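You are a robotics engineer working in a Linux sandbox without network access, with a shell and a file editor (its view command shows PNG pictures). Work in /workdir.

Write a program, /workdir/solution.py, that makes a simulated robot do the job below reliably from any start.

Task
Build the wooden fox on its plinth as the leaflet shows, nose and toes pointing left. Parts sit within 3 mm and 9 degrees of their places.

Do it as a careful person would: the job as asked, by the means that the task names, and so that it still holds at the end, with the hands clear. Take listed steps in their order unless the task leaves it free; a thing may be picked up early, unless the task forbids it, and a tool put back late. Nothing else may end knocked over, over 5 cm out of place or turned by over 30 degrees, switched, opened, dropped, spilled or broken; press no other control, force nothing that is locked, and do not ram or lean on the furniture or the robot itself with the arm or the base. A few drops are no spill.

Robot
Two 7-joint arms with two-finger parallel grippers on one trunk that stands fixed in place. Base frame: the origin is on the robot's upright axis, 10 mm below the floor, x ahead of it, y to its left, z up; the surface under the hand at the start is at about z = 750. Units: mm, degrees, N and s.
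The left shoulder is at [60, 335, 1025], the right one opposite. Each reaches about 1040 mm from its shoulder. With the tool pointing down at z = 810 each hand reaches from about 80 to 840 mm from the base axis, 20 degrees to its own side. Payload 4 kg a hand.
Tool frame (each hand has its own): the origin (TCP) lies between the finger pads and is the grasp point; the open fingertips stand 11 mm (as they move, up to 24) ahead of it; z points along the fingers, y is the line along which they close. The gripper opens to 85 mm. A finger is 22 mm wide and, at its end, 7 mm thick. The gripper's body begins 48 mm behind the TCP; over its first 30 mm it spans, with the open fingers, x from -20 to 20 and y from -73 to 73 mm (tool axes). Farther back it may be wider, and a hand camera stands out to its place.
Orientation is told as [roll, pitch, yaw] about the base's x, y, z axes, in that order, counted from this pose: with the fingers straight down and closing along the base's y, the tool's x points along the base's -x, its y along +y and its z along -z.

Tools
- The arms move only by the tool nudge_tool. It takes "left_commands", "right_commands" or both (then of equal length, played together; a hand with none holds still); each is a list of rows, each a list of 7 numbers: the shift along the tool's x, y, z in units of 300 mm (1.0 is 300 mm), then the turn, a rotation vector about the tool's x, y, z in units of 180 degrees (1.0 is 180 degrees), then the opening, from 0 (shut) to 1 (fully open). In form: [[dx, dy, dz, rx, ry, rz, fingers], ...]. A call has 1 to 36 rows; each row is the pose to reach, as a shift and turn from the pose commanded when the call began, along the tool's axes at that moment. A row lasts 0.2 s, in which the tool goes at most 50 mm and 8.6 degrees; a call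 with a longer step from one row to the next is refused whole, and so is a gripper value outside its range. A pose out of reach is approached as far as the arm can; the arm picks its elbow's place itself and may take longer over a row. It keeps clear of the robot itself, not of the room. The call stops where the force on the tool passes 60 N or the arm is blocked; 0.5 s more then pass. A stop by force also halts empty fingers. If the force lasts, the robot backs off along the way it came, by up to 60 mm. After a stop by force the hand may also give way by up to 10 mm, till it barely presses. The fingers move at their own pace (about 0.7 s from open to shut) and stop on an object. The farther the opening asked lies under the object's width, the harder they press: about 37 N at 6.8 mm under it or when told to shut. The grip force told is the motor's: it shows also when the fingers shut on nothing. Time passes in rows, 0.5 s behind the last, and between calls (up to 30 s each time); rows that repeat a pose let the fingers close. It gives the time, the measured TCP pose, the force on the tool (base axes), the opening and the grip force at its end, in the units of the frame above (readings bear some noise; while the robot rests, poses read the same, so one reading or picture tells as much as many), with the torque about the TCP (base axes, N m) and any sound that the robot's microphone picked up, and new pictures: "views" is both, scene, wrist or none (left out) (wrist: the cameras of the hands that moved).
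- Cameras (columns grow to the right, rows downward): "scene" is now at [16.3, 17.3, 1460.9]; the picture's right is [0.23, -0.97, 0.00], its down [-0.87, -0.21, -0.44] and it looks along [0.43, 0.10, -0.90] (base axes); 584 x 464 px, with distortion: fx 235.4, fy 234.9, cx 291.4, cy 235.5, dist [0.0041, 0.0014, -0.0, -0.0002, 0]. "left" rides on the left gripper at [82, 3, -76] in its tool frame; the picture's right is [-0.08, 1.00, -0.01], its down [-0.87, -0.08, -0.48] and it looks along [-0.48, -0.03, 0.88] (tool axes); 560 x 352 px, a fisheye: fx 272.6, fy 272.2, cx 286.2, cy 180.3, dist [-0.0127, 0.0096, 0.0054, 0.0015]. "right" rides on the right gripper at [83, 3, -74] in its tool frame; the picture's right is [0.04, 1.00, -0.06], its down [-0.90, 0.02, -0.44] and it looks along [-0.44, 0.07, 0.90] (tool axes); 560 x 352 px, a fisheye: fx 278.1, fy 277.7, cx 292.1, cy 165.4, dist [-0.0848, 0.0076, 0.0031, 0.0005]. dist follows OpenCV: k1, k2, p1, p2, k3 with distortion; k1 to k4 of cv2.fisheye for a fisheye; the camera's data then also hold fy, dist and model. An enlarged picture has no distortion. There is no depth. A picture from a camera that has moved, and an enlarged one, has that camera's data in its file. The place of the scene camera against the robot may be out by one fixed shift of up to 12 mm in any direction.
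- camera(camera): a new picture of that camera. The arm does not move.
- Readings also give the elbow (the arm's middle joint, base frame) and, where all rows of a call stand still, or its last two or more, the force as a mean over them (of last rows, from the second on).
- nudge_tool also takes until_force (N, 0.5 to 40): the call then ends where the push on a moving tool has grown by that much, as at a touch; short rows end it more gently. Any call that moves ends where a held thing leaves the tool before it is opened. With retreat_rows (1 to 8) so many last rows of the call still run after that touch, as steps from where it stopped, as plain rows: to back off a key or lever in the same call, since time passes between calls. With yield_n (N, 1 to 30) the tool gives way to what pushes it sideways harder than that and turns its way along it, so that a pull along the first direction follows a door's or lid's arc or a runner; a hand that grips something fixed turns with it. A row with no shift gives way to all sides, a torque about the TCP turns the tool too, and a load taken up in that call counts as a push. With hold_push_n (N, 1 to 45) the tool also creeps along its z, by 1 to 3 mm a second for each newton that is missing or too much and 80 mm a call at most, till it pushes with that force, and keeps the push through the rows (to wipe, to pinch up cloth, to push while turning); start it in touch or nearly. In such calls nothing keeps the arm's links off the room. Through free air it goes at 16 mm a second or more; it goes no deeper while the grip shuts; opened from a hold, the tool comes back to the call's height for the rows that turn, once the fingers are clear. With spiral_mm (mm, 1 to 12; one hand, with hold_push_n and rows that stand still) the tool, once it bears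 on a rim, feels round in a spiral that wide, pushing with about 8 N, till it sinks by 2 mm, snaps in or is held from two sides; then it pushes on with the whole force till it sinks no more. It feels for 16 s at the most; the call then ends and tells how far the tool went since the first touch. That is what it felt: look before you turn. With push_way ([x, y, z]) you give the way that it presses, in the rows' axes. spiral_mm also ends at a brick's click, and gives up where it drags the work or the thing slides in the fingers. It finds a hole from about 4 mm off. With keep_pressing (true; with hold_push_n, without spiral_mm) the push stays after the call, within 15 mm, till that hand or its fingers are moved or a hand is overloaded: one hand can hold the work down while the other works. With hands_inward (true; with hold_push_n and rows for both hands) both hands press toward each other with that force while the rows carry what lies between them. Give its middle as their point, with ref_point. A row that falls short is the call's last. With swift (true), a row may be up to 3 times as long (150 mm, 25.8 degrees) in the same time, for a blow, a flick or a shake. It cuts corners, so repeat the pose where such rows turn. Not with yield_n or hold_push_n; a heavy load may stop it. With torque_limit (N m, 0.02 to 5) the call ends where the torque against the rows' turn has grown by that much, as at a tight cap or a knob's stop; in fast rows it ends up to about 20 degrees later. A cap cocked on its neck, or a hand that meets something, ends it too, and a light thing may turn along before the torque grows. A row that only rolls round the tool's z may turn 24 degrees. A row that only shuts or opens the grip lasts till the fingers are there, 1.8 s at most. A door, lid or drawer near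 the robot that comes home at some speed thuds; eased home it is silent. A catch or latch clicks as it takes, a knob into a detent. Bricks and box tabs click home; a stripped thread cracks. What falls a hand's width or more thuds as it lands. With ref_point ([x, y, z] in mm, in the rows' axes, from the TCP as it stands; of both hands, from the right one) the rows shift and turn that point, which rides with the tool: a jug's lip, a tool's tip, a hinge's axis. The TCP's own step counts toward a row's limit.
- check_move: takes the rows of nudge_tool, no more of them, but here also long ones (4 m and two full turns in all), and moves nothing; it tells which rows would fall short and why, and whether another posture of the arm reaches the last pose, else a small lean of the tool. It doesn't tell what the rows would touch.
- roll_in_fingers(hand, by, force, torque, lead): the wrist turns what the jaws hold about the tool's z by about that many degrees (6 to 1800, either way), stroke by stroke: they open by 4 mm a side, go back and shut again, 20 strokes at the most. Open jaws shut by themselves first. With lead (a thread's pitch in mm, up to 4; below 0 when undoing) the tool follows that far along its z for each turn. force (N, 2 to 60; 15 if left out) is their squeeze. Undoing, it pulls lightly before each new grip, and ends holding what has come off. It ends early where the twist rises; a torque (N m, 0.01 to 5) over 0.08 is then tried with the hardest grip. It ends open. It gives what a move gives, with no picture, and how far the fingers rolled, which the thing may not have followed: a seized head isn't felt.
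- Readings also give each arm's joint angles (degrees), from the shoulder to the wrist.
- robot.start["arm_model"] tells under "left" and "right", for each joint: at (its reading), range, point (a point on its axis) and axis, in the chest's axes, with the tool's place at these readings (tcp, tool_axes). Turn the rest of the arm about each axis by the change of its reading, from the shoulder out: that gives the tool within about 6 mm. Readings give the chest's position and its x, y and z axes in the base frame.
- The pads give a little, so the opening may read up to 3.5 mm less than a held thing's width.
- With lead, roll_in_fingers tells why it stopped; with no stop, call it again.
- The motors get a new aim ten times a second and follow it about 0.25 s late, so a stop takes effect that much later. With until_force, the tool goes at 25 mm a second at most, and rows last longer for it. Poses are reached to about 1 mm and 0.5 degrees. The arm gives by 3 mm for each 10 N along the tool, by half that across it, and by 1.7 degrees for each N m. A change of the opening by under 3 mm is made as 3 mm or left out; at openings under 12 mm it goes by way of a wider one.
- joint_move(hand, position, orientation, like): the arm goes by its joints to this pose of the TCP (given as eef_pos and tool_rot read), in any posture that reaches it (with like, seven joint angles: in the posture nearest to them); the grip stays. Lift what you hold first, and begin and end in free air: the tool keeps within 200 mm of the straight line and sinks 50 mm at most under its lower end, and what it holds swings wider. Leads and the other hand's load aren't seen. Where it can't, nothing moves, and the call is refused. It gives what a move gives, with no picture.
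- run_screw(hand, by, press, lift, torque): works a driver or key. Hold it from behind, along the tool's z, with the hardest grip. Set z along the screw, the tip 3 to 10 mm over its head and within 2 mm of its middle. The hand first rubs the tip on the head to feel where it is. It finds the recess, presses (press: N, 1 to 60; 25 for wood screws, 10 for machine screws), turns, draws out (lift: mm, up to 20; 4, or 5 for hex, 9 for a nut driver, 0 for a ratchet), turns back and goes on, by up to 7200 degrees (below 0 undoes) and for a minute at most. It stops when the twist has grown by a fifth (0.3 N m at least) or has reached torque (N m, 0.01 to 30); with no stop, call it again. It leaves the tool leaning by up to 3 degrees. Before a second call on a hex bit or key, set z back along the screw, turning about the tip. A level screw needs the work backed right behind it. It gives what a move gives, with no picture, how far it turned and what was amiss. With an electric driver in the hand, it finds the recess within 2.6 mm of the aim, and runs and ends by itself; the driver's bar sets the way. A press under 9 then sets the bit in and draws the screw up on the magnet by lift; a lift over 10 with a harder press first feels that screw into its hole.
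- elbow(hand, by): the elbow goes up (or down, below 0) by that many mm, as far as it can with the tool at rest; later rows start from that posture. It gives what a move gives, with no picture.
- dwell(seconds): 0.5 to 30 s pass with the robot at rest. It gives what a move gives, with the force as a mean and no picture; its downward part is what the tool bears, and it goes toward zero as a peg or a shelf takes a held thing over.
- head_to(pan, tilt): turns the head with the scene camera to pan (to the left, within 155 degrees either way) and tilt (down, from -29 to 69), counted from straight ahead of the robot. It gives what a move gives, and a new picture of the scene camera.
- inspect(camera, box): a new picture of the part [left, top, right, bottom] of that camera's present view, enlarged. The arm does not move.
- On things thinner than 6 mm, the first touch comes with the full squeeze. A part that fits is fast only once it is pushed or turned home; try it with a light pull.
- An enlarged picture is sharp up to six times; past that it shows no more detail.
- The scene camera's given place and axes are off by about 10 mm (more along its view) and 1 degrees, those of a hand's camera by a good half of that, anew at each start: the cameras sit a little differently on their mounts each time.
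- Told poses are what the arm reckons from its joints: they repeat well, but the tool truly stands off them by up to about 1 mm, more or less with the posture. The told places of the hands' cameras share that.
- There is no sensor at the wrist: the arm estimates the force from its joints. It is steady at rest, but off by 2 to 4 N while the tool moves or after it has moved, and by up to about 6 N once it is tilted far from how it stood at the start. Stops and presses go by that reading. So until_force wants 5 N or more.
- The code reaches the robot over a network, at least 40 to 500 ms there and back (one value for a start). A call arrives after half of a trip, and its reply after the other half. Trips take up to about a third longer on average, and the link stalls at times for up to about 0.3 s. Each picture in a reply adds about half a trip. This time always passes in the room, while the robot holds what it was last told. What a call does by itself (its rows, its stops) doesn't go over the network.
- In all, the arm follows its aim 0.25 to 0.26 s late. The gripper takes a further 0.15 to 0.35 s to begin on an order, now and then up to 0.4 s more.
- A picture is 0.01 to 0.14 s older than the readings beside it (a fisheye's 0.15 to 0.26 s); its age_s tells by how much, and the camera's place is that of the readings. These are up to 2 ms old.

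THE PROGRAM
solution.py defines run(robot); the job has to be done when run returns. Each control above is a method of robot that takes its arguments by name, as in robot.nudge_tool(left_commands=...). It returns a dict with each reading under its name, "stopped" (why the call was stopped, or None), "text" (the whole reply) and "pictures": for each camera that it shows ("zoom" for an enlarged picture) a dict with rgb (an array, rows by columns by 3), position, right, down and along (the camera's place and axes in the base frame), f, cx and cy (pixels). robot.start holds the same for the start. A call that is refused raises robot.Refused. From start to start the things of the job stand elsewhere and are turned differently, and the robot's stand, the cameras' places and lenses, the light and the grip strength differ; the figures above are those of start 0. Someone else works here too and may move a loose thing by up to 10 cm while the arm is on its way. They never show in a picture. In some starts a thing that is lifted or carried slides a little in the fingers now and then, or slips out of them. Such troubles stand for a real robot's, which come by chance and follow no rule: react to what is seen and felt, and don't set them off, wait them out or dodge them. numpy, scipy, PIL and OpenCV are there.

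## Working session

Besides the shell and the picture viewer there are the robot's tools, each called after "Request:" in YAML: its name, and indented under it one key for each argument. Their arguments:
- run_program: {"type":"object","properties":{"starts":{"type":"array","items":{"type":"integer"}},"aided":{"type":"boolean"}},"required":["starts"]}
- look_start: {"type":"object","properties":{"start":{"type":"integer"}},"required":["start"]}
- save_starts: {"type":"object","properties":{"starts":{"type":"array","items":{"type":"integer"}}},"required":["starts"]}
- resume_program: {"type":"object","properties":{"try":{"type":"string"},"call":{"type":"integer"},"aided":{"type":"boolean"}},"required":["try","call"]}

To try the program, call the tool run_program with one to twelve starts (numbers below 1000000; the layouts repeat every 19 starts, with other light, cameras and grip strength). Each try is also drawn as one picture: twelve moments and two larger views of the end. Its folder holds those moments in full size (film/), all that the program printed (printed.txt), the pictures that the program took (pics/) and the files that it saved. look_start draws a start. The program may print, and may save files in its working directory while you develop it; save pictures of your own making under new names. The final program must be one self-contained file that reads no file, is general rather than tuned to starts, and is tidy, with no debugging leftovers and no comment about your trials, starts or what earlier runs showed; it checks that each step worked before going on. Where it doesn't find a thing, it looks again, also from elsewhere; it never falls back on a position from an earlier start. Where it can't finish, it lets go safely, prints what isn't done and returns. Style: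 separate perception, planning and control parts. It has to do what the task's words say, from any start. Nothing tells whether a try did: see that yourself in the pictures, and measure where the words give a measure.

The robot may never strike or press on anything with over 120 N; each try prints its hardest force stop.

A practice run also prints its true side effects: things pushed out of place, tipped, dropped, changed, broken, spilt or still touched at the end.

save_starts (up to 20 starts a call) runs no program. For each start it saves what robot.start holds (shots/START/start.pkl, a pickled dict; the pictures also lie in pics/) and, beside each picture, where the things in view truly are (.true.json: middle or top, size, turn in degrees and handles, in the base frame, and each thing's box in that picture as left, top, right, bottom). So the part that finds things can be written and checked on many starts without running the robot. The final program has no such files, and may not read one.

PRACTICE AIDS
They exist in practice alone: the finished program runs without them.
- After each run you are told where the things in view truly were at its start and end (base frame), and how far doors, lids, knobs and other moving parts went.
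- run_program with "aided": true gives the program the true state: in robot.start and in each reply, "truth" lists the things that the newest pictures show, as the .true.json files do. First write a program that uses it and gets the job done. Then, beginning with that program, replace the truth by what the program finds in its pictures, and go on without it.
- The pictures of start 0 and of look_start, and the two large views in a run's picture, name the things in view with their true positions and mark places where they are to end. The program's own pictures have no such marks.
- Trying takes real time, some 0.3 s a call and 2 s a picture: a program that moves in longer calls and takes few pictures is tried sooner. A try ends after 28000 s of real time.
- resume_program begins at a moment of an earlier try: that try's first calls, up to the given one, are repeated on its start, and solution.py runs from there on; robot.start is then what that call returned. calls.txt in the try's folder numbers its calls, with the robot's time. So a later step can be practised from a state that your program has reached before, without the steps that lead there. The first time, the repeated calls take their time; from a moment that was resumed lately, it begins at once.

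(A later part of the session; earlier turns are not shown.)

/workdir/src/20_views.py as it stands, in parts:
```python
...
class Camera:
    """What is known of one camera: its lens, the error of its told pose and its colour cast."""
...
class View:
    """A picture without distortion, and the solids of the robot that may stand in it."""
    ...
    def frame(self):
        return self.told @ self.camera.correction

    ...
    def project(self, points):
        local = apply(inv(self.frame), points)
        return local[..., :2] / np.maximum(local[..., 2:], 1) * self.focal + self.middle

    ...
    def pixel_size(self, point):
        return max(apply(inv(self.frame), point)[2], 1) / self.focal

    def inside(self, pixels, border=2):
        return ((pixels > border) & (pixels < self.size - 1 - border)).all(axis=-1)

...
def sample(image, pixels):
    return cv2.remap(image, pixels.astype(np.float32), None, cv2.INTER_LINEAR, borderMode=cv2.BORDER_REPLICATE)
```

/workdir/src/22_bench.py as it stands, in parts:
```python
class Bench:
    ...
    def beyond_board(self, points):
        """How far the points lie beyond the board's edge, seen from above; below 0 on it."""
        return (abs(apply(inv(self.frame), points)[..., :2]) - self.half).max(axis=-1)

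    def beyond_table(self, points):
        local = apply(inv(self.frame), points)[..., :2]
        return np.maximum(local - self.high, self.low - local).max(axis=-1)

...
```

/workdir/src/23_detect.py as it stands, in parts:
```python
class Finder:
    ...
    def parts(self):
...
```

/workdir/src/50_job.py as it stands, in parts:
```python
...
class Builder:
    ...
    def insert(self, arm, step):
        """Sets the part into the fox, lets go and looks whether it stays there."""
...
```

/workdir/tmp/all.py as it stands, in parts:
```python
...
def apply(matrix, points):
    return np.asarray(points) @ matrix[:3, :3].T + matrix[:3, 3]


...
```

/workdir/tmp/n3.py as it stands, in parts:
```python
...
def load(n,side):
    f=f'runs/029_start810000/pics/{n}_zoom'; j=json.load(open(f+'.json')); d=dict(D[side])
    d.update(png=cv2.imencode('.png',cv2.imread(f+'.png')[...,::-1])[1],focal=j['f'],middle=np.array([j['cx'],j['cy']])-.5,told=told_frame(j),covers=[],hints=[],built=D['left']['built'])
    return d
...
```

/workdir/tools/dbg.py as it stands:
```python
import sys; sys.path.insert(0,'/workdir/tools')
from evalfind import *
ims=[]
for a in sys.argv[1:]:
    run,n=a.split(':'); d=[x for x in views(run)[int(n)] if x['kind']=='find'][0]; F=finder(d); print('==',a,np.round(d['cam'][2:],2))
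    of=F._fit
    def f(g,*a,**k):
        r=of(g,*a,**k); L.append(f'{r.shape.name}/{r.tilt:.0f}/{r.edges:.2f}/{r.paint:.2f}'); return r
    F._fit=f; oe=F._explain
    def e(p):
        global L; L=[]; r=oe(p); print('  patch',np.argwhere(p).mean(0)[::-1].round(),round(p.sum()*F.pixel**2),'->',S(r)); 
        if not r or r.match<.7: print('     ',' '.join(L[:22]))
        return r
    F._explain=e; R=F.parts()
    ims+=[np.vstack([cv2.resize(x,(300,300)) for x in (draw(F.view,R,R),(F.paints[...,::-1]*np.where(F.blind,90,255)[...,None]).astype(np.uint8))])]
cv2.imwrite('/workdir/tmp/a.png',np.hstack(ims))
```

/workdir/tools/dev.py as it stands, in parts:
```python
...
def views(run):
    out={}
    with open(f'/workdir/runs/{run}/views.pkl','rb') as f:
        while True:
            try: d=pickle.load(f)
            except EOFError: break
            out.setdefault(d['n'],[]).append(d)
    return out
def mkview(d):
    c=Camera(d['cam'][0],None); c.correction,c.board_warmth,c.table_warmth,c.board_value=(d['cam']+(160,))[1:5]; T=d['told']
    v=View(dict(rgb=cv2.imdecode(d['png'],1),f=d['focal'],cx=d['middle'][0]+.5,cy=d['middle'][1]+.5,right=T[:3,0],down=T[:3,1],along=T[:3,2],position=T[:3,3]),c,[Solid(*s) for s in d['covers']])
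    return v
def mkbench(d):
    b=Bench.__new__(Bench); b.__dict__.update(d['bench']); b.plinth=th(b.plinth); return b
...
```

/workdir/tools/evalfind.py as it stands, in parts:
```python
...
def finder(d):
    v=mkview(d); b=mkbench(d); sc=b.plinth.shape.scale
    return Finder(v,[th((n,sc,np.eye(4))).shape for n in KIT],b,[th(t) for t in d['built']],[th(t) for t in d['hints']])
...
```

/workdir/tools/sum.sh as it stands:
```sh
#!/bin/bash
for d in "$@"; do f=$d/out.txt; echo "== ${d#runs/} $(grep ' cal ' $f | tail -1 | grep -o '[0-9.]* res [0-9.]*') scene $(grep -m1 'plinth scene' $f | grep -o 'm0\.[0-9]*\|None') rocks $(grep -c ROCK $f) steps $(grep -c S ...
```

Request:
run_program:
  starts: [950002,950012,950013,950014,950015,950016,950017,950018,950020,950027,950029,950030]
  aided: false

```text
start 950002: the program ran to its end; ended at 1110 s after 638 calls; force stops 0; side effects: none; picture: runs/036_start950002/film.png
truly, at the start (base frame, mm): black paw middle [483.0, 142.0, 757.0], turned -128.0 degrees; black paw middle [362.0, 391.0, 757.0], turned 3.0 degrees; black paw middle [329.0, -50.0, 757.0], turned -169.0 degrees; black paw middle [464.0, -222.0, 757.0], turned -35.0 degrees; foreleg block middle [390.0, 168.0, 759.0], turned -36.0 degrees; foreleg block middle [512.0, -135.0, 759.0], turned 83.0 degrees; thigh block middle [514.0, -225.0, 759.0], turned -1.0 degrees; thigh block middle [468.0, -128.0, 759.0], turned -50.0 degrees; chest block middle [350.0, 87.0, 757.0], turned 75.0 degrees; haunch block middle [566.0, 376.0, 757.0], turned -107.0 degrees; back block middle [536.0, 233.0, 750.0], turned 55.0 degrees; neck block middle [311.0, 363.0, 757.0], turned 1.0 degrees; fox head middle [635.0, -302.0, 759.0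], turned -125.0 degrees; fox ear middle [408.0, 312.0, 757.0], turned 154.0 degrees; fox ear middle [438.0, -266.0, 757.0], turned -164.0 degrees; tail block middle [560.0, -188.0, 766.0], turned -37.0 degrees
truly, at the end (base frame, mm): black paw middle [538.0, 70.0, 778.0], turned -85.0 degrees; black paw middle [500.0, 67.0, 778.0], turned -85.0 degrees; black paw middle [545.0, -15.0, 778.0], turned -85.0 degrees; black paw middle [507.0, -18.0, 778.0], turned -85.0 degrees; foreleg block middle [539.0, 65.0, 806.0], turned -85.0 degrees; foreleg block middle [501.0, 61.0, 806.0], turned 95.0 degrees; thigh block middle [508.0, -21.0, 806.0], turned -85.0 degrees; thigh block middle [546.0, -18.0, 806.0], turned -85.0 degrees; chest block middle [521.0, 56.0, 833.0], turned -85.0 degrees; haunch block middle [527.0, -16.0, 833.0], turned -85.0 degrees; back block middle [524.0, 18.0, 852.0], turned -85.0 degrees; neck block middle [519.0, 76.0, 859.0], turned -85.0 degrees; fox head middle [518.0, 93.0, 886.0], turned -85.0 degrees; fox ear middle [505.0, 78.0, 914.0], turned -85.0 degrees; fox ear middle [532.0, 80.0, 914.0], turned 95.0 degrees; tail block middle [529.0, -38.0, 867.0], turned -85.0 degrees
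built 17 t 1108.5 wall 1380

start 950012: the program ran to its end; ended at 800 s after 523 calls; force stops 0; side effects: none; picture: runs/036_start950012/film.png
truly, at the start (base frame, mm): black paw middle [429.0, 351.0, 755.0], turned 87.0 degrees; black paw middle [471.0, 82.0, 755.0], turned -45.0 degrees; black paw middle [480.0, -397.0, 755.0], turned -126.0 degrees; black paw middle [458.0, -92.0, 755.0], turned 159.0 degrees; foreleg block middle [433.0, -17.0, 757.0], turned -52.0 degrees; foreleg block middle [520.0, 375.0, 757.0], turned -124.0 degrees; thigh block middle [675.0, -334.0, 757.0], turned -61.0 degrees; thigh block middle [468.0, -29.0, 757.0], turned -92.0 degrees; chest block middle [503.0, 291.0, 755.0], turned 45.0 degrees; haunch block middle [737.0, 129.0, 755.0], turned -14.0 degrees; back block middle [716.0, -35.0, 749.0], turned 129.0 degrees; neck block middle [615.0, -193.0, 755.0], turned -33.0 degrees; fox head middle [570.0, -314.0, 757.0], turned 158.0 degrees; fox ear middle [628.0, 363.0, 755.0], turned -25.0 degrees; fox ear middle [442.0, -276.0, 755.0], turned -65.0 degrees; tail block middle [452.0, 201.0, 763.0], turned -118.0 degrees
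truly, at the end (base frame, mm): black paw middle [591.0, -53.0, 774.0], turned -93.0 degrees; black paw middle [625.0, -55.0, 774.0], turned -93.0 degrees; black paw middle [630.0, 21.0, 774.0], turned -93.0 degrees; black paw middle [595.0, 23.0, 774.0], turned -93.0 degrees; foreleg block middle [630.0, 17.0, 799.0], turned -93.0 degrees; foreleg block middle [595.0, 19.0, 799.0], turned -93.0 degrees; thigh block middle [591.0, -56.0, 799.0], turned -94.0 degrees; thigh block middle [625.0, -58.0, 799.0], turned -94.0 degrees; chest block middle [613.0, 12.0, 824.0], turned -93.0 degrees; haunch block middle [609.0, -54.0, 824.0], turned -94.0 degrees; back block middle [611.0, -23.0, 841.0], turned -94.0 degrees; neck block middle [614.0, 30.0, 847.0], turned -93.0 degrees; fox head middle [615.0, 45.0, 872.0], turned -93.0 degrees; fox ear middle [602.0, 33.0, 897.0], turned -93.0 degrees; fox ear middle [626.0, 31.0, 897.0], turned -93.0 degrees; tail block middle [608.0, -74.0, 854.0], turned -93.0 degrees
built 17 t 799.2 wall 1065

start 950013: the program ran to its end; ended at 1373 s after 740 calls; force stops 0; side effects: none; picture: runs/036_start950013/film.png
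truly, at the start (base frame, mm): black paw middle [522.0, -115.0, 767.0], turned -42.0 degrees; black paw middle [577.0, 123.0, 767.0], turned -8.0 degrees; black paw middle [518.0, -233.0, 767.0], turned 9.0 degrees; black paw middle [414.0, -57.0, 767.0], turned 18.0 degrees; foreleg block middle [414.0, 113.0, 769.0], turned 132.0 degrees; foreleg block middle [413.0, 373.0, 769.0], turned 92.0 degrees; thigh block middle [631.0, -282.0, 769.0], turned -31.0 degrees; thigh block middle [518.0, 146.0, 769.0], turned -35.0 degrees; chest block middle [544.0, 343.0, 767.0], turned -63.0 degrees; haunch block middle [640.0, 362.0, 767.0], turned -166.0 degrees; back block middle [730.0, 189.0, 760.0], turned -116.0 degrees; neck block middle [613.0, 429.0, 758.0], turned 5.0 degrees; fox head middle [509.0, -304.0, 769.0], turned 112.0 degrees; fox ear middle [453.0, 319.0, 767.0], turned 177.0 degrees; fox ear middle [437.0, -324.0, 767.0], turned -75.0 degrees; tail block middle [572.0, -177.0, 774.0], turned -145.0 degrees
truly, at the end (base frame, mm): black paw middle [610.0, 56.0, 786.0], turned -95.0 degrees; black paw middle [570.0, -18.0, 786.0], turned -94.0 degrees; black paw middle [575.0, 58.0, 786.0], turned -94.0 degrees; black paw middle [604.0, -20.0, 786.0], turned -94.0 degrees; foreleg block middle [610.0, 51.0, 811.0], turned -95.0 degrees; foreleg block middle [575.0, 54.0, 811.0], turned -95.0 degrees; thigh block middle [570.0, -20.0, 811.0], turned -94.0 degrees; thigh block middle [604.0, -23.0, 811.0], turned -94.0 degrees; chest block middle [592.0, 46.0, 835.0], turned -95.0 degrees; haunch block middle [588.0, -19.0, 835.0], turned -94.0 degrees; back block middle [590.0, 12.0, 852.0], turned -93.0 degrees; neck block middle [594.0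, 64.0, 858.0], turned -95.0 degrees; fox head middle [595.0, 79.0, 883.0], turned -94.0 degrees; fox ear middle [607.0, 65.0, 908.0], turned 86.0 degrees; fox ear middle [582.0, 67.0, 908.0], turned 86.0 degrees; tail block middle [586.0, -39.0, 866.0], turned -94.0 degrees
built 17 t 1372.1 wall 1718

start 950014: the program ran to its end; ended at 1069 s after 697 calls; force stops 0; side effects: none; picture: runs/036_start950014/film.png
truly, at the start (base frame, mm): black paw middle [417.0, 238.0, 770.0], turned 56.0 degrees; black paw middle [581.0, 428.0, 770.0], turned -109.0 degrees; black paw middle [422.0, -272.0, 770.0], turned -24.0 degrees; black paw middle [437.0, -95.0, 770.0], turned -120.0 degrees; foreleg block middle [630.0, 479.0, 764.0], turned -15.0 degrees; foreleg block middle [572.0, 187.0, 772.0], turned 107.0 degrees; thigh block middle [478.0, -296.0, 772.0], turned -140.0 degrees; thigh block middle [556.0, -133.0, 772.0], turned 75.0 degrees; chest block middle [497.0, 171.0, 770.0], turned 122.0 degrees; haunch block middle [608.0, -305.0, 770.0], turned -94.0 degrees; back block middle [635.0, 237.0, 763.0], turned 104.0 degrees; neck block middle [515.0, 426.0, 770.0], turned 28.0 degrees; fox head middle [741.0, 298.0, 772.0], turned 172.0 degrees; fox ear middle [514.0, 237.0, 770.0], turned 5.0 degrees; fox ear middle [527.0, -192.0, 770.0], turned 110.0 degrees; tail block middle [629.0, -126.0, 779.0], turned -86.0 degrees
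truly, at the end (base frame, mm): black paw middle [631.0, 25.0, 791.0], turned -93.0 degrees; black paw middle [596.0, 112.0, 791.0], turned -92.0 degrees; black paw middle [593.0, 27.0, 791.0], turned -92.0 degrees; black paw middle [634.0, 110.0, 791.0], turned -93.0 degrees; foreleg block middle [634.0, 105.0, 819.0], turned 88.0 degrees; foreleg block middle [596.0, 106.0, 819.0], turned 88.0 degrees; thigh block middle [593.0, 24.0, 819.0], turned -92.0 degrees; thigh block middle [631.0, 22.0, 819.0], turned -93.0 degrees; chest block middle [615.0, 99.0, 846.0], turned -92.0 degrees; haunch block middle [612.0, 27.0, 846.0], turned -93.0 degrees; back block middle [614.0, 61.0, 865.0], turned 87.0 degrees; neck block middle [616.0, 118.0, 872.0], turned -92.0 degrees; fox head middle [617.0, 135.0, 900.0], turned -92.0 degrees; fox ear middle [630.0, 120.0, 927.0], turned 88.0 degrees; fox ear middle [603.0, 121.0, 927.0], turned -92.0 degrees; tail block middle [611.0, 4.0, 880.0], turned -93.0 degrees
built 17 t 1069.0 wall 1319

start 950015: the program ran to its end; ended at 1029 s after 601 calls; force stops 0; side effects: none; picture: runs/036_start950015/film.png
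truly, at the start (base frame, mm): black paw middle [444.0, 225.0, 760.0], turned 91.0 degrees; black paw middle [381.0, 45.0, 760.0], turned -94.0 degrees; black paw middle [362.0, 239.0, 760.0], turned 97.0 degrees; black paw middle [414.0, -51.0, 760.0], turned -142.0 degrees; foreleg block middle [425.0, 503.0, 745.0], turned -151.0 degrees; foreleg block middle [560.0, -95.0, 762.0], turned 6.0 degrees; thigh block middle [441.0, -200.0, 762.0], turned 17.0 degrees; thigh block middle [526.0, 212.0, 762.0], turned 98.0 degrees; chest block middle [658.0, 269.0, 760.0], turned -160.0 degrees; haunch block middle [482.0, 379.0, 760.0], turned 106.0 degrees; back block middle [667.0, 17.0, 754.0], turned -31.0 degrees; neck block middle [368.0, 471.0, 760.0], turned 98.0 degrees; fox head middle [682.0, -146.0, 762.0], turned -60.0 degrees; fox ear middle [423.0, 312.0, 760.0], turned 123.0 degrees; fox ear middle [577.0, -263.0, 760.0], turned -173.0 degrees; tail block middle [604.0, -106.0, 768.0], turned 26.0 degrees
truly, at the end (base frame, mm): black paw middle [588.0, 55.0, 779.0], turned -84.0 degrees; black paw middle [581.0, 128.0, 779.0], turned -84.0 degrees; black paw middle [548.0, 125.0, 779.0], turned -84.0 degrees; black paw middle [555.0, 51.0, 779.0], turned -84.0 degrees; foreleg block middle [548.0, 120.0, 803.0], turned 96.0 degrees; foreleg block middle [582.0, 123.0, 803.0], turned 96.0 degrees; thigh block middle [589.0, 52.0, 803.0], turned -84.0 degrees; thigh block middle [556.0, 49.0, 803.0], turned -84.0 degrees; chest block middle [566.0, 116.0, 826.0], turned -84.0 degrees; haunch block middle [572.0, 53.0, 826.0], turned -84.0 degrees; back block middle [569.0, 83.0, 843.0], turned 96.0 degrees; neck block middle [564.0, 133.0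, 849.0], turned -84.0 degrees; fox head middle [563.0, 147.0, 873.0], turned -84.0 degrees; fox ear middle [576.0, 136.0, 897.0], turned -84.0 degrees; fox ear middle [552.0, 134.0, 897.0], turned -84.0 degrees; tail block middle [574.0, 34.0, 856.0], turned -84.0 degrees
built 17 t 1028.4 wall 1242

start 950016: the program ran to its end; ended at 1213 s after 612 calls; force stops 0; side effects: none; picture: runs/036_start950016/film.png
truly, at the start (base frame, mm): black paw middle [412.0, 258.0, 765.0], turned -51.0 degrees; black paw middle [493.0, 290.0, 765.0], turned 63.0 degrees; black paw middle [361.0, -243.0, 765.0], turned 60.0 degrees; black paw middle [377.0, -26.0, 765.0], turned -156.0 degrees; foreleg block middle [418.0, 339.0, 767.0], turned -25.0 degrees; foreleg block middle [425.0, 217.0, 767.0], turned 148.0 degrees; thigh block middle [603.0, -279.0, 767.0], turned 49.0 degrees; thigh block middle [397.0, 75.0, 767.0], turned -95.0 degrees; chest block middle [488.0, -138.0, 765.0], turned -152.0 degrees; haunch block middle [614.0, 240.0, 765.0], turned 10.0 degrees; back block middle [628.0, 453.0, 758.0], turned 116.0 degrees; neck block middle [398.0, 478.0, 762.0], turned -136.0 degrees; fox head middle [716.0, 271.0, 767.0], turned 168.0 degrees; fox ear middle [627.0, 310.0, 765.0], turned -22.0 degrees; fox ear middle [564.0, -178.0, 765.0], turned -78.0 degrees; tail block middle [589.0, -108.0, 773.0], turned 99.0 degrees
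truly, at the end (base frame, mm): black paw middle [601.0, 131.0, 786.0], turned -96.0 degrees; black paw middle [563.0, 136.0, 786.0], turned -96.0 degrees; black paw middle [593.0, 46.0, 786.0], turned -96.0 degrees; black paw middle [554.0, 50.0, 786.0], turned -96.0 degrees; foreleg block middle [563.0, 130.0, 814.0], turned -96.0 degrees; foreleg block middle [601.0, 126.0, 814.0], turned -96.0 degrees; thigh block middle [593.0, 43.0, 814.0], turned -96.0 degrees; thigh block middle [554.0, 47.0, 814.0], turned -96.0 degrees; chest block middle [581.0, 121.0, 842.0], turned -96.0 degrees; haunch block middle [574.0, 49.0, 842.0], turned -96.0 degrees; back block middle [577.0, 83.0, 861.0], turned -96.0 degrees; neck block middle [584.0, 141.0, 868.0], turned -96.0 degrees; fox head middle [586.0, 158.0, 896.0], turned -95.0 degrees; fox ear middle [598.0, 143.0, 924.0], turned -95.0 degrees; fox ear middle [571.0, 145.0, 924.0], turned 84.0 degrees; tail block middle [572.0, 25.0, 877.0], turned -96.0 degrees
built 17 t 1211.3 wall 1399

start 950017: the program ran to its end; ended at 890 s after 581 calls; force stops 0; side effects: none; picture: runs/036_start950017/film.png
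truly, at the start (base frame, mm): black paw middle [264.0, 127.0, 763.0], turned -82.0 degrees; black paw middle [371.0, 250.0, 763.0], turned -175.0 degrees; black paw middle [438.0, -292.0, 763.0], turned -105.0 degrees; black paw middle [319.0, -27.0, 763.0], turned 71.0 degrees; foreleg block middle [263.0, 376.0, 765.0], turned -35.0 degrees; foreleg block middle [346.0, 471.0, 765.0], turned 71.0 degrees; thigh block middle [459.0, -213.0, 765.0], turned 160.0 degrees; thigh block middle [332.0, -284.0, 765.0], turned 177.0 degrees; chest block middle [479.0, 474.0, 763.0], turned 0.0 degrees; haunch block middle [305.0, 197.0, 763.0], turned -128.0 degrees; back block middle [522.0, 269.0, 757.0], turned -55.0 degrees; neck block middle [463.0, -75.0, 763.0], turned -47.0 degrees; fox head middle [548.0, -212.0, 765.0], turned -104.0 degrees; fox ear middle [381.0, 346.0, 763.0], turned 91.0 degrees; fox ear middle [353.0, -231.0, 763.0], turned -117.0 degrees; tail block middle [318.0, 396.0, 771.0], turned 165.0 degrees
truly, at the end (base frame, mm): black paw middle [463.0, 146.0, 782.0], turned -88.0 degrees; black paw middle [466.0, 71.0, 782.0], turned -88.0 degrees; black paw middle [432.0, 70.0, 782.0], turned -88.0 degrees; black paw middle [430.0, 145.0, 782.0], turned -88.0 degrees; foreleg block middle [430.0, 140.0, 806.0], turned 92.0 degrees; foreleg block middle [464.0, 142.0, 806.0], turned 92.0 degrees; thigh block middle [432.0, 67.0, 806.0], turned -88.0 degrees; thigh block middle [466.0, 68.0, 806.0], turned -88.0 degrees; chest block middle [447.0, 135.0, 831.0], turned -88.0 degrees; haunch block middle [449.0, 71.0, 831.0], turned -89.0 degrees; back block middle [448.0, 102.0, 847.0], turned -88.0 degrees; neck block middle [447.0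, 153.0, 853.0], turned -88.0 degrees; fox head middle [446.0, 167.0, 877.0], turned -88.0 degrees; fox ear middle [459.0, 155.0, 902.0], turned 92.0 degrees; fox ear middle [434.0, 154.0, 902.0], turned 92.0 degrees; tail block middle [450.0, 51.0, 861.0], turned -88.0 degrees
built 17 t 889.6 wall 1138

start 950018: the program ran to its end; ended at 838 s after 571 calls; force stops 0; side effects: none; picture: runs/036_start950018/film.png
truly, at the start (base frame, mm): black paw middle [408.0, 287.0, 755.0], turned 155.0 degrees; black paw middle [424.0, 2.0, 755.0], turned -105.0 degrees; black paw middle [428.0, 83.0, 755.0], turned 171.0 degrees; black paw middle [487.0, -463.0, 737.0], turned -89.0 degrees; foreleg block middle [579.0, 310.0, 757.0], turned -118.0 degrees; foreleg block middle [404.0, 223.0, 757.0], turned 147.0 degrees; thigh block middle [496.0, -366.0, 757.0], turned 172.0 degrees; thigh block middle [468.0, -55.0, 757.0], turned 62.0 degrees; chest block middle [532.0, 171.0, 755.0], turned 163.0 degrees; haunch block middle [676.0, 336.0, 755.0], turned 30.0 degrees; back block middle [676.0, 245.0, 749.0], turned 40.0 degrees; neck block middle [568.0, 389.0, 746.0], turned 45.0 degrees; fox head middle [581.0, -306.0, 757.0], turned -138.0 degrees; fox ear middle [383.0, 177.0, 746.0], turned 90.0 degrees; fox ear middle [638.0, -391.0, 755.0], turned 142.0 degrees; tail block middle [657.0, -226.0, 763.0], turned -178.0 degrees
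truly, at the end (base frame, mm): black paw middle [599.0, 19.0, 776.0], turned -85.0 degrees; black paw middle [636.0, 23.0, 776.0], turned -85.0 degrees; black paw middle [643.0, -58.0, 776.0], turned -85.0 degrees; black paw middle [607.0, -62.0, 776.0], turned -85.0 degrees; foreleg block middle [600.0, 14.0, 802.0], turned -85.0 degrees; foreleg block middle [637.0, 18.0, 802.0], turned 95.0 degrees; thigh block middle [607.0, -64.0, 802.0], turned -85.0 degrees; thigh block middle [644.0, -61.0, 802.0], turned -85.0 degrees; chest block middle [619.0, 9.0, 828.0], turned -85.0 degrees; haunch block middle [625.0, -59.0, 828.0], turned -85.0 degrees; back block middle [622.0, -27.0, 846.0], turned 96.0 degrees; neck block middle [617.0, 28.0, 853.0], turned -85.0 degrees; fox head middle [616.0, 44.0, 879.0], turned -85.0 degrees; fox ear middle [630.0, 32.0, 906.0], turned -85.0 degrees; fox ear middle [604.0, 30.0, 906.0], turned -85.0 degrees; tail block middle [628.0, -81.0, 861.0], turned -84.0 degrees
built 17 t 838.0 wall 1087

start 950020: the program ran to its end; ended at 758 s after 517 calls; force stops 0; side effects: none; picture: runs/036_start950020/film.png
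truly, at the start (base frame, mm): black paw middle [600.0, -28.0, 765.0], turned -52.0 degrees; black paw middle [663.0, 293.0, 765.0], turned -131.0 degrees; black paw middle [475.0, 180.0, 765.0], turned -162.0 degrees; black paw middle [490.0, 18.0, 765.0], turned 136.0 degrees; foreleg block middle [615.0, 383.0, 767.0], turned 27.0 degrees; foreleg block middle [441.0, 255.0, 767.0], turned -119.0 degrees; thigh block middle [669.0, -231.0, 767.0], turned -117.0 degrees; thigh block middle [466.0, -323.0, 758.0], turned -61.0 degrees; chest block middle [500.0, 493.0, 761.0], turned -84.0 degrees; haunch block middle [557.0, -188.0, 765.0], turned 90.0 degrees; back block middle [754.0, 341.0, 759.0], turned 123.0 degrees; neck block middle [644.0, 235.0, 765.0], turned 105.0 degrees; fox head middle [744.0, 234.0, 767.0], turned -35.0 degrees; fox ear middle [680.0, 335.0, 765.0], turned 74.0 degrees; fox ear middle [772.0, -221.0, 765.0], turned 49.0 degrees; tail block middle [691.0, -107.0, 772.0], turned -99.0 degrees
truly, at the end (base frame, mm): black paw middle [646.0, 70.0, 783.0], turned -88.0 degrees; black paw middle [680.0, 72.0, 783.0], turned -87.0 degrees; black paw middle [677.0, 146.0, 783.0], turned -88.0 degrees; black paw middle [643.0, 144.0, 783.0], turned -88.0 degrees; foreleg block middle [644.0, 139.0, 807.0], turned 92.0 degrees; foreleg block middle [677.0, 141.0, 807.0], turned -88.0 degrees; thigh block middle [680.0, 69.0, 807.0], turned -87.0 degrees; thigh block middle [647.0, 68.0, 807.0], turned -87.0 degrees; chest block middle [661.0, 134.0, 831.0], turned -88.0 degrees; haunch block middle [664.0, 71.0, 831.0], turned -87.0 degrees; back block middle [662.0, 101.0, 848.0], turned 93.0 degrees; neck block middle [660.0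, 152.0, 854.0], turned -88.0 degrees; fox head middle [660.0, 167.0, 878.0], turned -88.0 degrees; fox ear middle [672.0, 154.0, 902.0], turned 93.0 degrees; fox ear middle [648.0, 154.0, 902.0], turned 92.0 degrees; tail block middle [665.0, 51.0, 861.0], turned -87.0 degrees
built 17 t 758.2 wall 1056

start 950027: the program ran to its end; ended at 827 s after 585 calls; force stops 0; side effects: none; picture: runs/036_start950027/film.png
truly, at the start (base frame, mm): black paw middle [532.0, 251.0, 757.0], turned -158.0 degrees; black paw middle [449.0, 182.0, 757.0], turned -105.0 degrees; black paw middle [516.0, -68.0, 757.0], turned 169.0 degrees; black paw middle [528.0, -152.0, 757.0], turned 123.0 degrees; foreleg block middle [429.0, 121.0, 750.0], turned 91.0 degrees; foreleg block middle [516.0, 116.0, 759.0], turned 49.0 degrees; thigh block middle [512.0, -222.0, 759.0], turned 74.0 degrees; thigh block middle [549.0, -124.0, 759.0], turned -14.0 degrees; chest block middle [604.0, 319.0, 757.0], turned -17.0 degrees; haunch block middle [630.0, -256.0, 757.0], turned 53.0 degrees; back block middle [704.0, 300.0, 751.0], turned 51.0 degrees; neck block middle [411.0, 452.0, 757.0], turned 82.0 degrees; fox head middle [735.0, 143.0, 759.0], turned -15.0 degrees; fox ear middle [517.0, 368.0, 757.0], turned -92.0 degrees; fox ear middle [765.0, -131.0, 757.0], turned 177.0 degrees; tail block middle [685.0, -79.0, 765.0], turned -142.0 degrees
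truly, at the end (base frame, mm): black paw middle [634.0, 145.0, 776.0], turned -84.0 degrees; black paw middle [676.0, 74.0, 776.0], turned -83.0 degrees; black paw middle [642.0, 70.0, 776.0], turned -84.0 degrees; black paw middle [667.0, 149.0, 776.0], turned -84.0 degrees; foreleg block middle [668.0, 144.0, 800.0], turned 96.0 degrees; foreleg block middle [634.0, 140.0, 800.0], turned 97.0 degrees; thigh block middle [643.0, 68.0, 800.0], turned -84.0 degrees; thigh block middle [677.0, 71.0, 800.0], turned -83.0 degrees; chest block middle [652.0, 136.0, 825.0], turned -83.0 degrees; haunch block middle [659.0, 72.0, 825.0], turned -84.0 degrees; back block middle [656.0, 103.0, 841.0], turned -84.0 degrees; neck block middle [650.0, 153.0, 847.0], turned -84.0 degrees; fox head middle [649.0, 168.0, 872.0], turned -83.0 degrees; fox ear middle [662.0, 157.0, 896.0], turned -84.0 degrees; fox ear middle [638.0, 154.0, 896.0], turned 97.0 degrees; tail block middle [662.0, 52.0, 855.0], turned -84.0 degrees
built 17 t 827.2 wall 1090

start 950029: the program ran to its end; ended at 845 s after 575 calls; force stops 0; side effects: none; picture: runs/036_start950029/film.png
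truly, at the start (base frame, mm): black paw middle [420.0, -273.0, 768.0], turned -23.0 degrees; black paw middle [390.0, 251.0, 768.0], turned -163.0 degrees; black paw middle [337.0, -412.0, 768.0], turned -88.0 degrees; black paw middle [390.0, -189.0, 768.0], turned 137.0 degrees; foreleg block middle [383.0, 115.0, 771.0], turned 32.0 degrees; foreleg block middle [438.0, 84.0, 771.0], turned 5.0 degrees; thigh block middle [596.0, -431.0, 771.0], turned -98.0 degrees; thigh block middle [405.0, -344.0, 771.0], turned -175.0 degrees; chest block middle [467.0, -399.0, 768.0], turned 128.0 degrees; haunch block middle [387.0, -118.0, 768.0], turned 0.0 degrees; back block middle [621.0, 145.0, 762.0], turned 0.0 degrees; neck block middle [531.0, 266.0, 768.0], turned -112.0 degrees; fox head middle [667.0, -79.0, 771.0], turned -121.0 degrees; fox ear middle [394.0, -28.0, 768.0], turned -28.0 degrees; fox ear middle [339.0, -477.0, 768.0], turned -158.0 degrees; tail block middle [569.0, -299.0, 777.0], turned -77.0 degrees
truly, at the end (base frame, mm): black paw middle [572.0, -153.0, 790.0], turned -96.0 degrees; black paw middle [542.0, -65.0, 790.0], turned -96.0 degrees; black paw middle [534.0, -149.0, 790.0], turned -96.0 degrees; black paw middle [580.0, -68.0, 790.0], turned -96.0 degrees; foreleg block middle [580.0, -73.0, 817.0], turned 84.0 degrees; foreleg block middle [542.0, -70.0, 817.0], turned 84.0 degrees; thigh block middle [572.0, -156.0, 817.0], turned -96.0 degrees; thigh block middle [533.0, -152.0, 817.0], turned -96.0 degrees; chest block middle [561.0, -78.0, 845.0], turned -96.0 degrees; haunch block middle [553.0, -150.0, 845.0], turned -96.0 degrees; back block middle [556.0, -116.0, 864.0], turned 84.0 degrees; neck block middle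 [563.0, -58.0, 871.0], turned -96.0 degrees; fox head middle [564.0, -41.0, 898.0], turned -96.0 degrees; fox ear middle [576.0, -57.0, 926.0], turned 84.0 degrees; fox ear middle [549.0, -55.0, 926.0], turned -96.0 degrees; tail block middle [551.0, -173.0, 879.0], turned -96.0 degrees
built 17 t 845.0 wall 1113

start 950030: the program ran to its end; ended at 2203 s after 1375 calls; force stops 0; side effects: none; picture: runs/036_start950030/film.png
truly, at the start (base frame, mm): black paw middle [314.0, -90.0, 764.0], turned -86.0 degrees; black paw middle [292.0, 483.0, 746.0], turned 180.0 degrees; black paw middle [246.0, -170.0, 764.0], turned 8.0 degrees; black paw middle [266.0, -242.0, 764.0], turned 126.0 degrees; foreleg block middle [300.0, 427.0, 766.0], turned -120.0 degrees; foreleg block middle [309.0, 495.0, 757.0], turned 2.0 degrees; thigh block middle [510.0, -233.0, 766.0], turned 112.0 degrees; thigh block middle [284.0, 125.0, 766.0], turned 15.0 degrees; chest block middle [362.0, 319.0, 764.0], turned 51.0 degrees; haunch block middle [306.0, -168.0, 764.0], turned 75.0 degrees; back block middle [498.0, 311.0, 757.0], turned -41.0 degrees; neck block middle [234.0, 335.0, 764.0], turned 135.0 degrees; fox head middle [537.0, 190.0, 766.0], turned -6.0 degrees; fox ear middle [189.0, 168.0, 744.0], turned 95.0 degrees; fox ear middle [446.0, -246.0, 764.0], turned 153.0 degrees; tail block middle [455.0, -111.0, 772.0], turned 32.0 degrees
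truly, at the end (base frame, mm): black paw middle [455.0, 133.0, 784.0], turned -90.0 degrees; black paw middle [417.0, 50.0, 784.0], turned -90.0 degrees; black paw middle [417.0, 133.0, 784.0], turned -90.0 degrees; black paw middle [454.0, 50.0, 784.0], turned -90.0 degrees; foreleg block middle [455.0, 128.0, 811.0], turned -90.0 degrees; foreleg block middle [417.0, 128.0, 811.0], turned -90.0 degrees; thigh block middle [454.0, 48.0, 811.0], turned -91.0 degrees; thigh block middle [417.0, 47.0, 811.0], turned -90.0 degrees; chest block middle [436.0, 122.0, 838.0], turned -91.0 degrees; haunch block middle [436.0, 51.0, 838.0], turned -90.0 degrees; back block middle [436.0, 84.0, 856.0], turned 89.0 degrees; neck block middle [437.0, 141.0, 863.0], turned -90.0 degrees; fox head middle [437.0, 157.0, 890.0], turned -90.0 degrees; fox ear middle [189.0, 168.0, 744.0], turned 95.0 degrees; fox ear middle [451.0, 144.0, 917.0], turned 90.0 degrees; tail block middle [455.0, -111.0, 772.0], turned 32.0 degrees
built 14 t 2202.2 wall 2235
```

```bash
cd /workdir && grep "TROUBLE" runs/036*/out.txt | sed 's/; the commanded.*//; s/the \(left\|right\) arm did not get through: //' | cut -c10-150; echo; grep -n "ear@\[ *\(1[6-9]\|20\)[0-9]" runs/036_start950030/out.txt | sed 's/\(parts [a-z]*\).*\(ear@\[ *\(1[6-9]\|20\)[0-9][^;]*\).*/\1 \2/' | cut -c1-190 | head -20
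```

```text
start950002/out.txt:[764 978 #442] TROUBLE stopped in row 7 (right hand): the held thing left the tool
start950002/out.txt:[829 1043 #480] TROUBLE the ear is not where it was seen
start950013/out.txt:[440 566 #236] TROUBLE stopped in row 7 (left hand): the held thing left the tool
start950013/out.txt:[842 1043 #462] TROUBLE the fingers did not get round the neck
start950013/out.txt:[856 1057 #469] TROUBLE the fingers did not get round the neck
start950013/out.txt:[875 1077 #477] TROUBLE stopped in row 1 (left hand): the held thing left the tool
start950013/out.txt:[954 1172 #510] TROUBLE stopped in row 1 (right hand): the held thing left the tool
start950014/out.txt:[249 342 #159] TROUBLE stopped in row 7 (right hand): the held thing left the tool
start950014/out.txt:[339 442 #207] TROUBLE stopped in row 7 (left hand): the held thing left the tool
start950015/out.txt:[927 1128 #550] TROUBLE the tail under it is not seen in its place
start950016/out.txt:[604 698 #304] TROUBLE stopped in row 4 (left hand): the held thing left the tool
start950017/out.txt:[695 902 #463] TROUBLE stopped in row 1 (left hand): the held thing left the tool
start950020/out.txt:[671 950 #468] TROUBLE the tail has tipped
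start950029/out.txt:[396 512 #264] TROUBLE stopped in row 6 (right hand): the held thing left the tool
start950030/out.txt:[908 1118 #601] TROUBLE no ear is to be seen
start950030/out.txt:[1018 1215 #668] TROUBLE no ear is to be seen
start950030/out.txt:[1166 1334 #755] TROUBLE no ear is to be seen
start950030/out.txt:[1273 1424 #818] TROUBLE no ear is to be seen
start950030/out.txt:[1375 1504 #881] TROUBLE no ear is to be seen
start950030/out.txt:[1490 1660 #949] TROUBLE no ear is to be seen
start950030/out.txt:[1616 1762 #1027] TROUBLE no ear is to be seen
start950030/out.txt:[1724 1852 #1091] TROUBLE no ear is to be seen
start950030/out.txt:[1833 1941 #1156] TROUBLE no ear is to be seen
start950030/out.txt:[1981 2051 #1243] TROUBLE no ear is to be seen
start950030/out.txt:[2090 2143 #1307] TROUBLE no ear is to be seen
start950030/out.txt:[2199 2232 #1372] TROUBLE no ear is to be seen
```

```bash
cd /workdir && cat > tmp/near.py <<'E'
import sys; sys.path.insert(0,'/workdir/tools')
from evalfind import *
run=sys.argv[1]; c=np.array(sys.argv[2:5],float); hi=int(sys.argv[5]); out=[]
for n,ds in views(run).items():
    for d in ds:
        if d['kind']=='find' and n<hi:
            v=mkview(d)
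            if v.inside(v.project(c),15/v.pixel_size(c)): out.append((n,d['cam'][0])); b=mkbench(d)
print(out); print(b.frame[:3,3].round(),b.half.round(),b.low.round(),b.high.round(),'beyond table',b.beyond_table(c).round(1),'board',b.beyond_board(c).round(1))
E
python3 tmp/near.py 036_start950030 189 168 744 900
```

```text
[(60, 'scene'), (62, 'scene'), (543, 'scene'), (545, 'scene'), (571, 'left'), (607, 'scene'), (609, 'scene'), (638, 'left'), (674, 'scene'), (676, 'scene'), (725, 'left'), (761, 'scene'), (763, 'scene'), (788, 'left'), (824, 'scene'), (826, 'scene'), (851, 'left'), (887, 'scene'), (889, 'scene')]
[390.  85. 747.] [163. 373.] [-188. -637.] [308. 634.] beyond table 12.0 board 37.0
```

```bash
cd /workdir && python3 tools/dbg.py 036_start950030:60 036_start950030:571 036_start950030:638 | cut -c1-200 | tail -8; python3 - <<'E'
import sys; sys.path.insert(0,'/workdir/tools')
from evalfind import *
import os
for r in sorted(glob.glob('/workdir/runs/03[156]_*')):
    run=os.path.basename(r); f=open(r+'/views.pkl','rb')
    while True:
        d=pickle.load(f)
        if d['kind']=='find': break
    b=d['bench']; print(int(run[-6:])%19,(-b['low']-b['half']).round().astype(int),(b['high']-b['half']).round().astype(int),end=' | ')
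E
```

```text
  patch [547. 222.] 521 -> paw@[314.7 -94.6 747.4] yaw -86.5 tilt 0.0 m0.84 p0.92 s1.00
  patch [246. 254.] 497 -> thigh@[285.9 126.2 747.3] yaw 15.6 tilt 0.1 m0.82 p0.86 s1.00
  patch [  7. 118.] 162 -> None
      
== 036_start950030:571 [ -0.17   0.3  147.54]
  patch [156.  10.] 165 -> None
      
== 036_start950030:638 [ -0.17   0.3  147.54]
4 [ 35 243] [151 249] | 5 [ 29 279] [148 252] | 6 [ 32 255] [142 249] | 7 [ 41 252] [157 252] | 8 [ 38 276] [202 279] | 9 [ 44 255] [139 255] | 10 [ 38 261] [178 264] | 11 [ 35 270] [154 264] | 13 [ 32 279] [160 267] | 14 [ 41 264] [199 261] | 16 [ 38 237] [169 240] | 1 [ 32 267] [175 261] | 13 [ 32 279] [172 264] | 0 [ 29 249] [133 243] | 1 [ 35 264] [205 270] | 2 [ 44 279] [190 255] | 3 [ 41 258] [145 264] | 4 [ 35 252] [136 252] | 5 [ 32 252] [133 264] | 6 [ 35 255] [184 249] | 7 [ 41 249] [163 246] | 8 [ 38 279] [202 276] | 9 [ 44 246] [133 243] | 10 [ 41 279] [175 258] | 2 [ 38 237] [157 243] | 12 [ 35 261] [130 258] | 13 [ 32 255] [169 246] | 14 [ 41 243] [184 252] | 15 [ 35 237] [178 234] | 16 [ 38 234] [145 237] | 17 [ 38 261] [169 261] | 18 [ 41 279] [202 255] | 1 [ 32 255] [163 258] | 8 [ 41 267] [142 273] | 10 [ 35 246] [181 255] | 11 [ 25 264] [145 261] | 
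```

View /workdir/tmp/a.png

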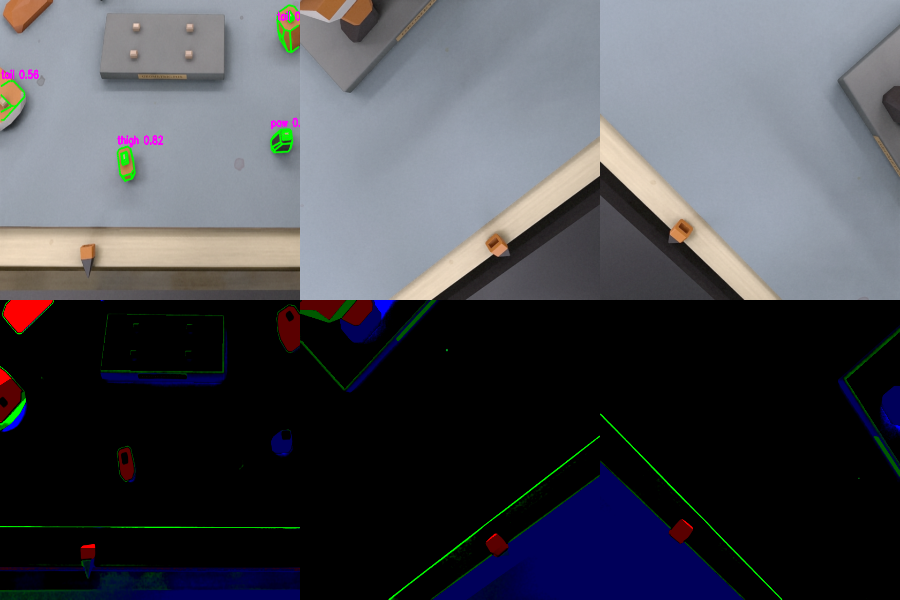

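```bash
cd /workdir && cat > tmp/w2.py <<'E'
import sys; sys.path.insert(0,'/workdir/tools')
from evalfind import *
import os
def first(run):
    f=open(f'/workdir/runs/{run}/views.pkl','rb')
    while True:
        d=pickle.load(f)
        if d['kind']=='find': return d
def overview(run,d):
    p=sorted(glob.glob(f'/workdir/runs/{run}/pics/*_scene.png'))[1]; j=json.load(open(p[:-4]+'.json')); j['rgb']=cv2.imread(p)[...,::-1]
    c=Camera('scene',j); c.correction=d['cam'][1]; return View(j,c)
if __name__=='__main__':
  for run in ['036_start950030','031_start820009','031_start820007','035_start940006','036_start950018','036_start950013']:
    d=first(run); b=mkbench(d); v=overview(run,d); ds=np.arange(-3,62,3)
    cells=(-X*(np.r_[b.half,0]+ds[:,None,None])+Y*b.half[1]*np.linspace(-1,1,100)[:,None]-9*Z)
    print(run[-6:],np.median(sample(v.rgb,v.project(apply(b.frame,cells)))[...,0],axis=1).round().astype(int))
  print('      ',ds)
E
python3 tmp/w2.py; cat > tmp/w3.py <<'E'
import sys; sys.path.insert(0,'/workdir/tools')
from evalfind import *
c=np.array([189,168,744.])
def one(a):
    run,n,d=a; out=[]
    for m in (35,38,44,52,62):
        d['bench']['low']=np.array([-d['bench']['half'][0]-m,d['bench']['low'][1]]); R=finder(d).parts()
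        hit=[r for r in R if r.shape.name=='ear' and norm((r.centre-c)[:2])<20]
        out.append(f"{m}: {'%.2f/%3.0f'%(hit[0].match,hit[0].tilt) if hit else '  --    '} n{len(R)-len(hit)}")
    return f"{run[-6:]} {n} {d['cam'][0]:5} "+' | '.join(out)
def cases():
    for run,hi in (('036_start950030',730),('031_start820013',70)):
        for n,ds in views(run).items():
            for d in ds:
                if d['kind']=='find' and n<hi and not (d['cam'][0]=='scene' and n>560):
                    v=mkview(d)
                    if v.inside(v.project(c),15/v.pixel_size(c)): yield run,n,d
with mp.Pool(2) as p:
    for r in p.map(one,list(cases()),1): print(r)
E
python3 tmp/w3.py
```

```text
950030 [122 113 127 142 155 171 181 188 189 191 192 190 189 175  79  58  67  67  67  67  63  56]
820009 [ 99  94 119 138 146 151 154 159 163 165 165 164 163 162 161 156 130  83  65  58  55  53]
820007 [129 151 165 171 176 182 188 190 191 191 190 174 136 105  92  79  68  66  64  65  65  65]
940006 [ 94 132 155 161 166 174 181 184 187 186 187 186 160 116  99  80  62  57  57  56  56  57]
950018 [101 115 138 155 168 176 184 191 196 200 201 201 200 199 195 178 150 125 112  94  75  64]
950013 [121 147 169 178 183 190 196 201 202 202 202 197 182 151 128 115  93  81  77  76  77  78]
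       [-3  0  3  6  9 12 15 18 21 24 27 30 33 36 39 42 45 48 51 54 57 60]
950030 60 scene 35: 0.82/112 n4 | 38: 0.82/112 n4 | 44: 0.82/112 n4 | 52: 0.82/112 n4 | 62:   --     n4
950030 62 scene 35: 0.83/112 n6 | 38: 0.83/112 n6 | 44: 0.83/112 n6 | 52: 0.83/112 n6 | 62: 0.83/112 n7
950030 543 scene 35: 0.82/112 n1 | 38: 0.82/112 n1 | 44: 0.82/112 n1 | 52: 0.82/112 n1 | 62:   --     n1
950030 545 scene 35: 0.82/112 n0 | 38: 0.82/112 n0 | 44: 0.82/112 n0 | 52: 0.82/112 n0 | 62: 0.82/112 n0
950030 571 left  35:   --     n0 | 38: 0.87/112 n0 | 44:   --     n0 | 52: 0.87/112 n0 | 62:   --     n0
950030 638 left  35: 0.86/112 n0 | 38: 0.86/112 n0 | 44:   --     n0 | 52: 0.86/112 n0 | 62: 0.86/112 n0
950030 725 left  35: 0.82/112 n0 | 38: 0.82/112 n0 | 44: 0.82/112 n0 | 52: 0.82/112 n2 | 62:   --     n0
820013 61 scene 35: 0.84/112 n3 | 38: 0.84/112 n3 | 44:   --     n3 | 52: 0.84/112 n3 | 62: 0.84/112 n7
820013 63 scene 35: 0.83/112 n5 | 38: 0.83/112 n5 | 44:   --     n5 | 52:   --     n5 | 62:   --     n6
```

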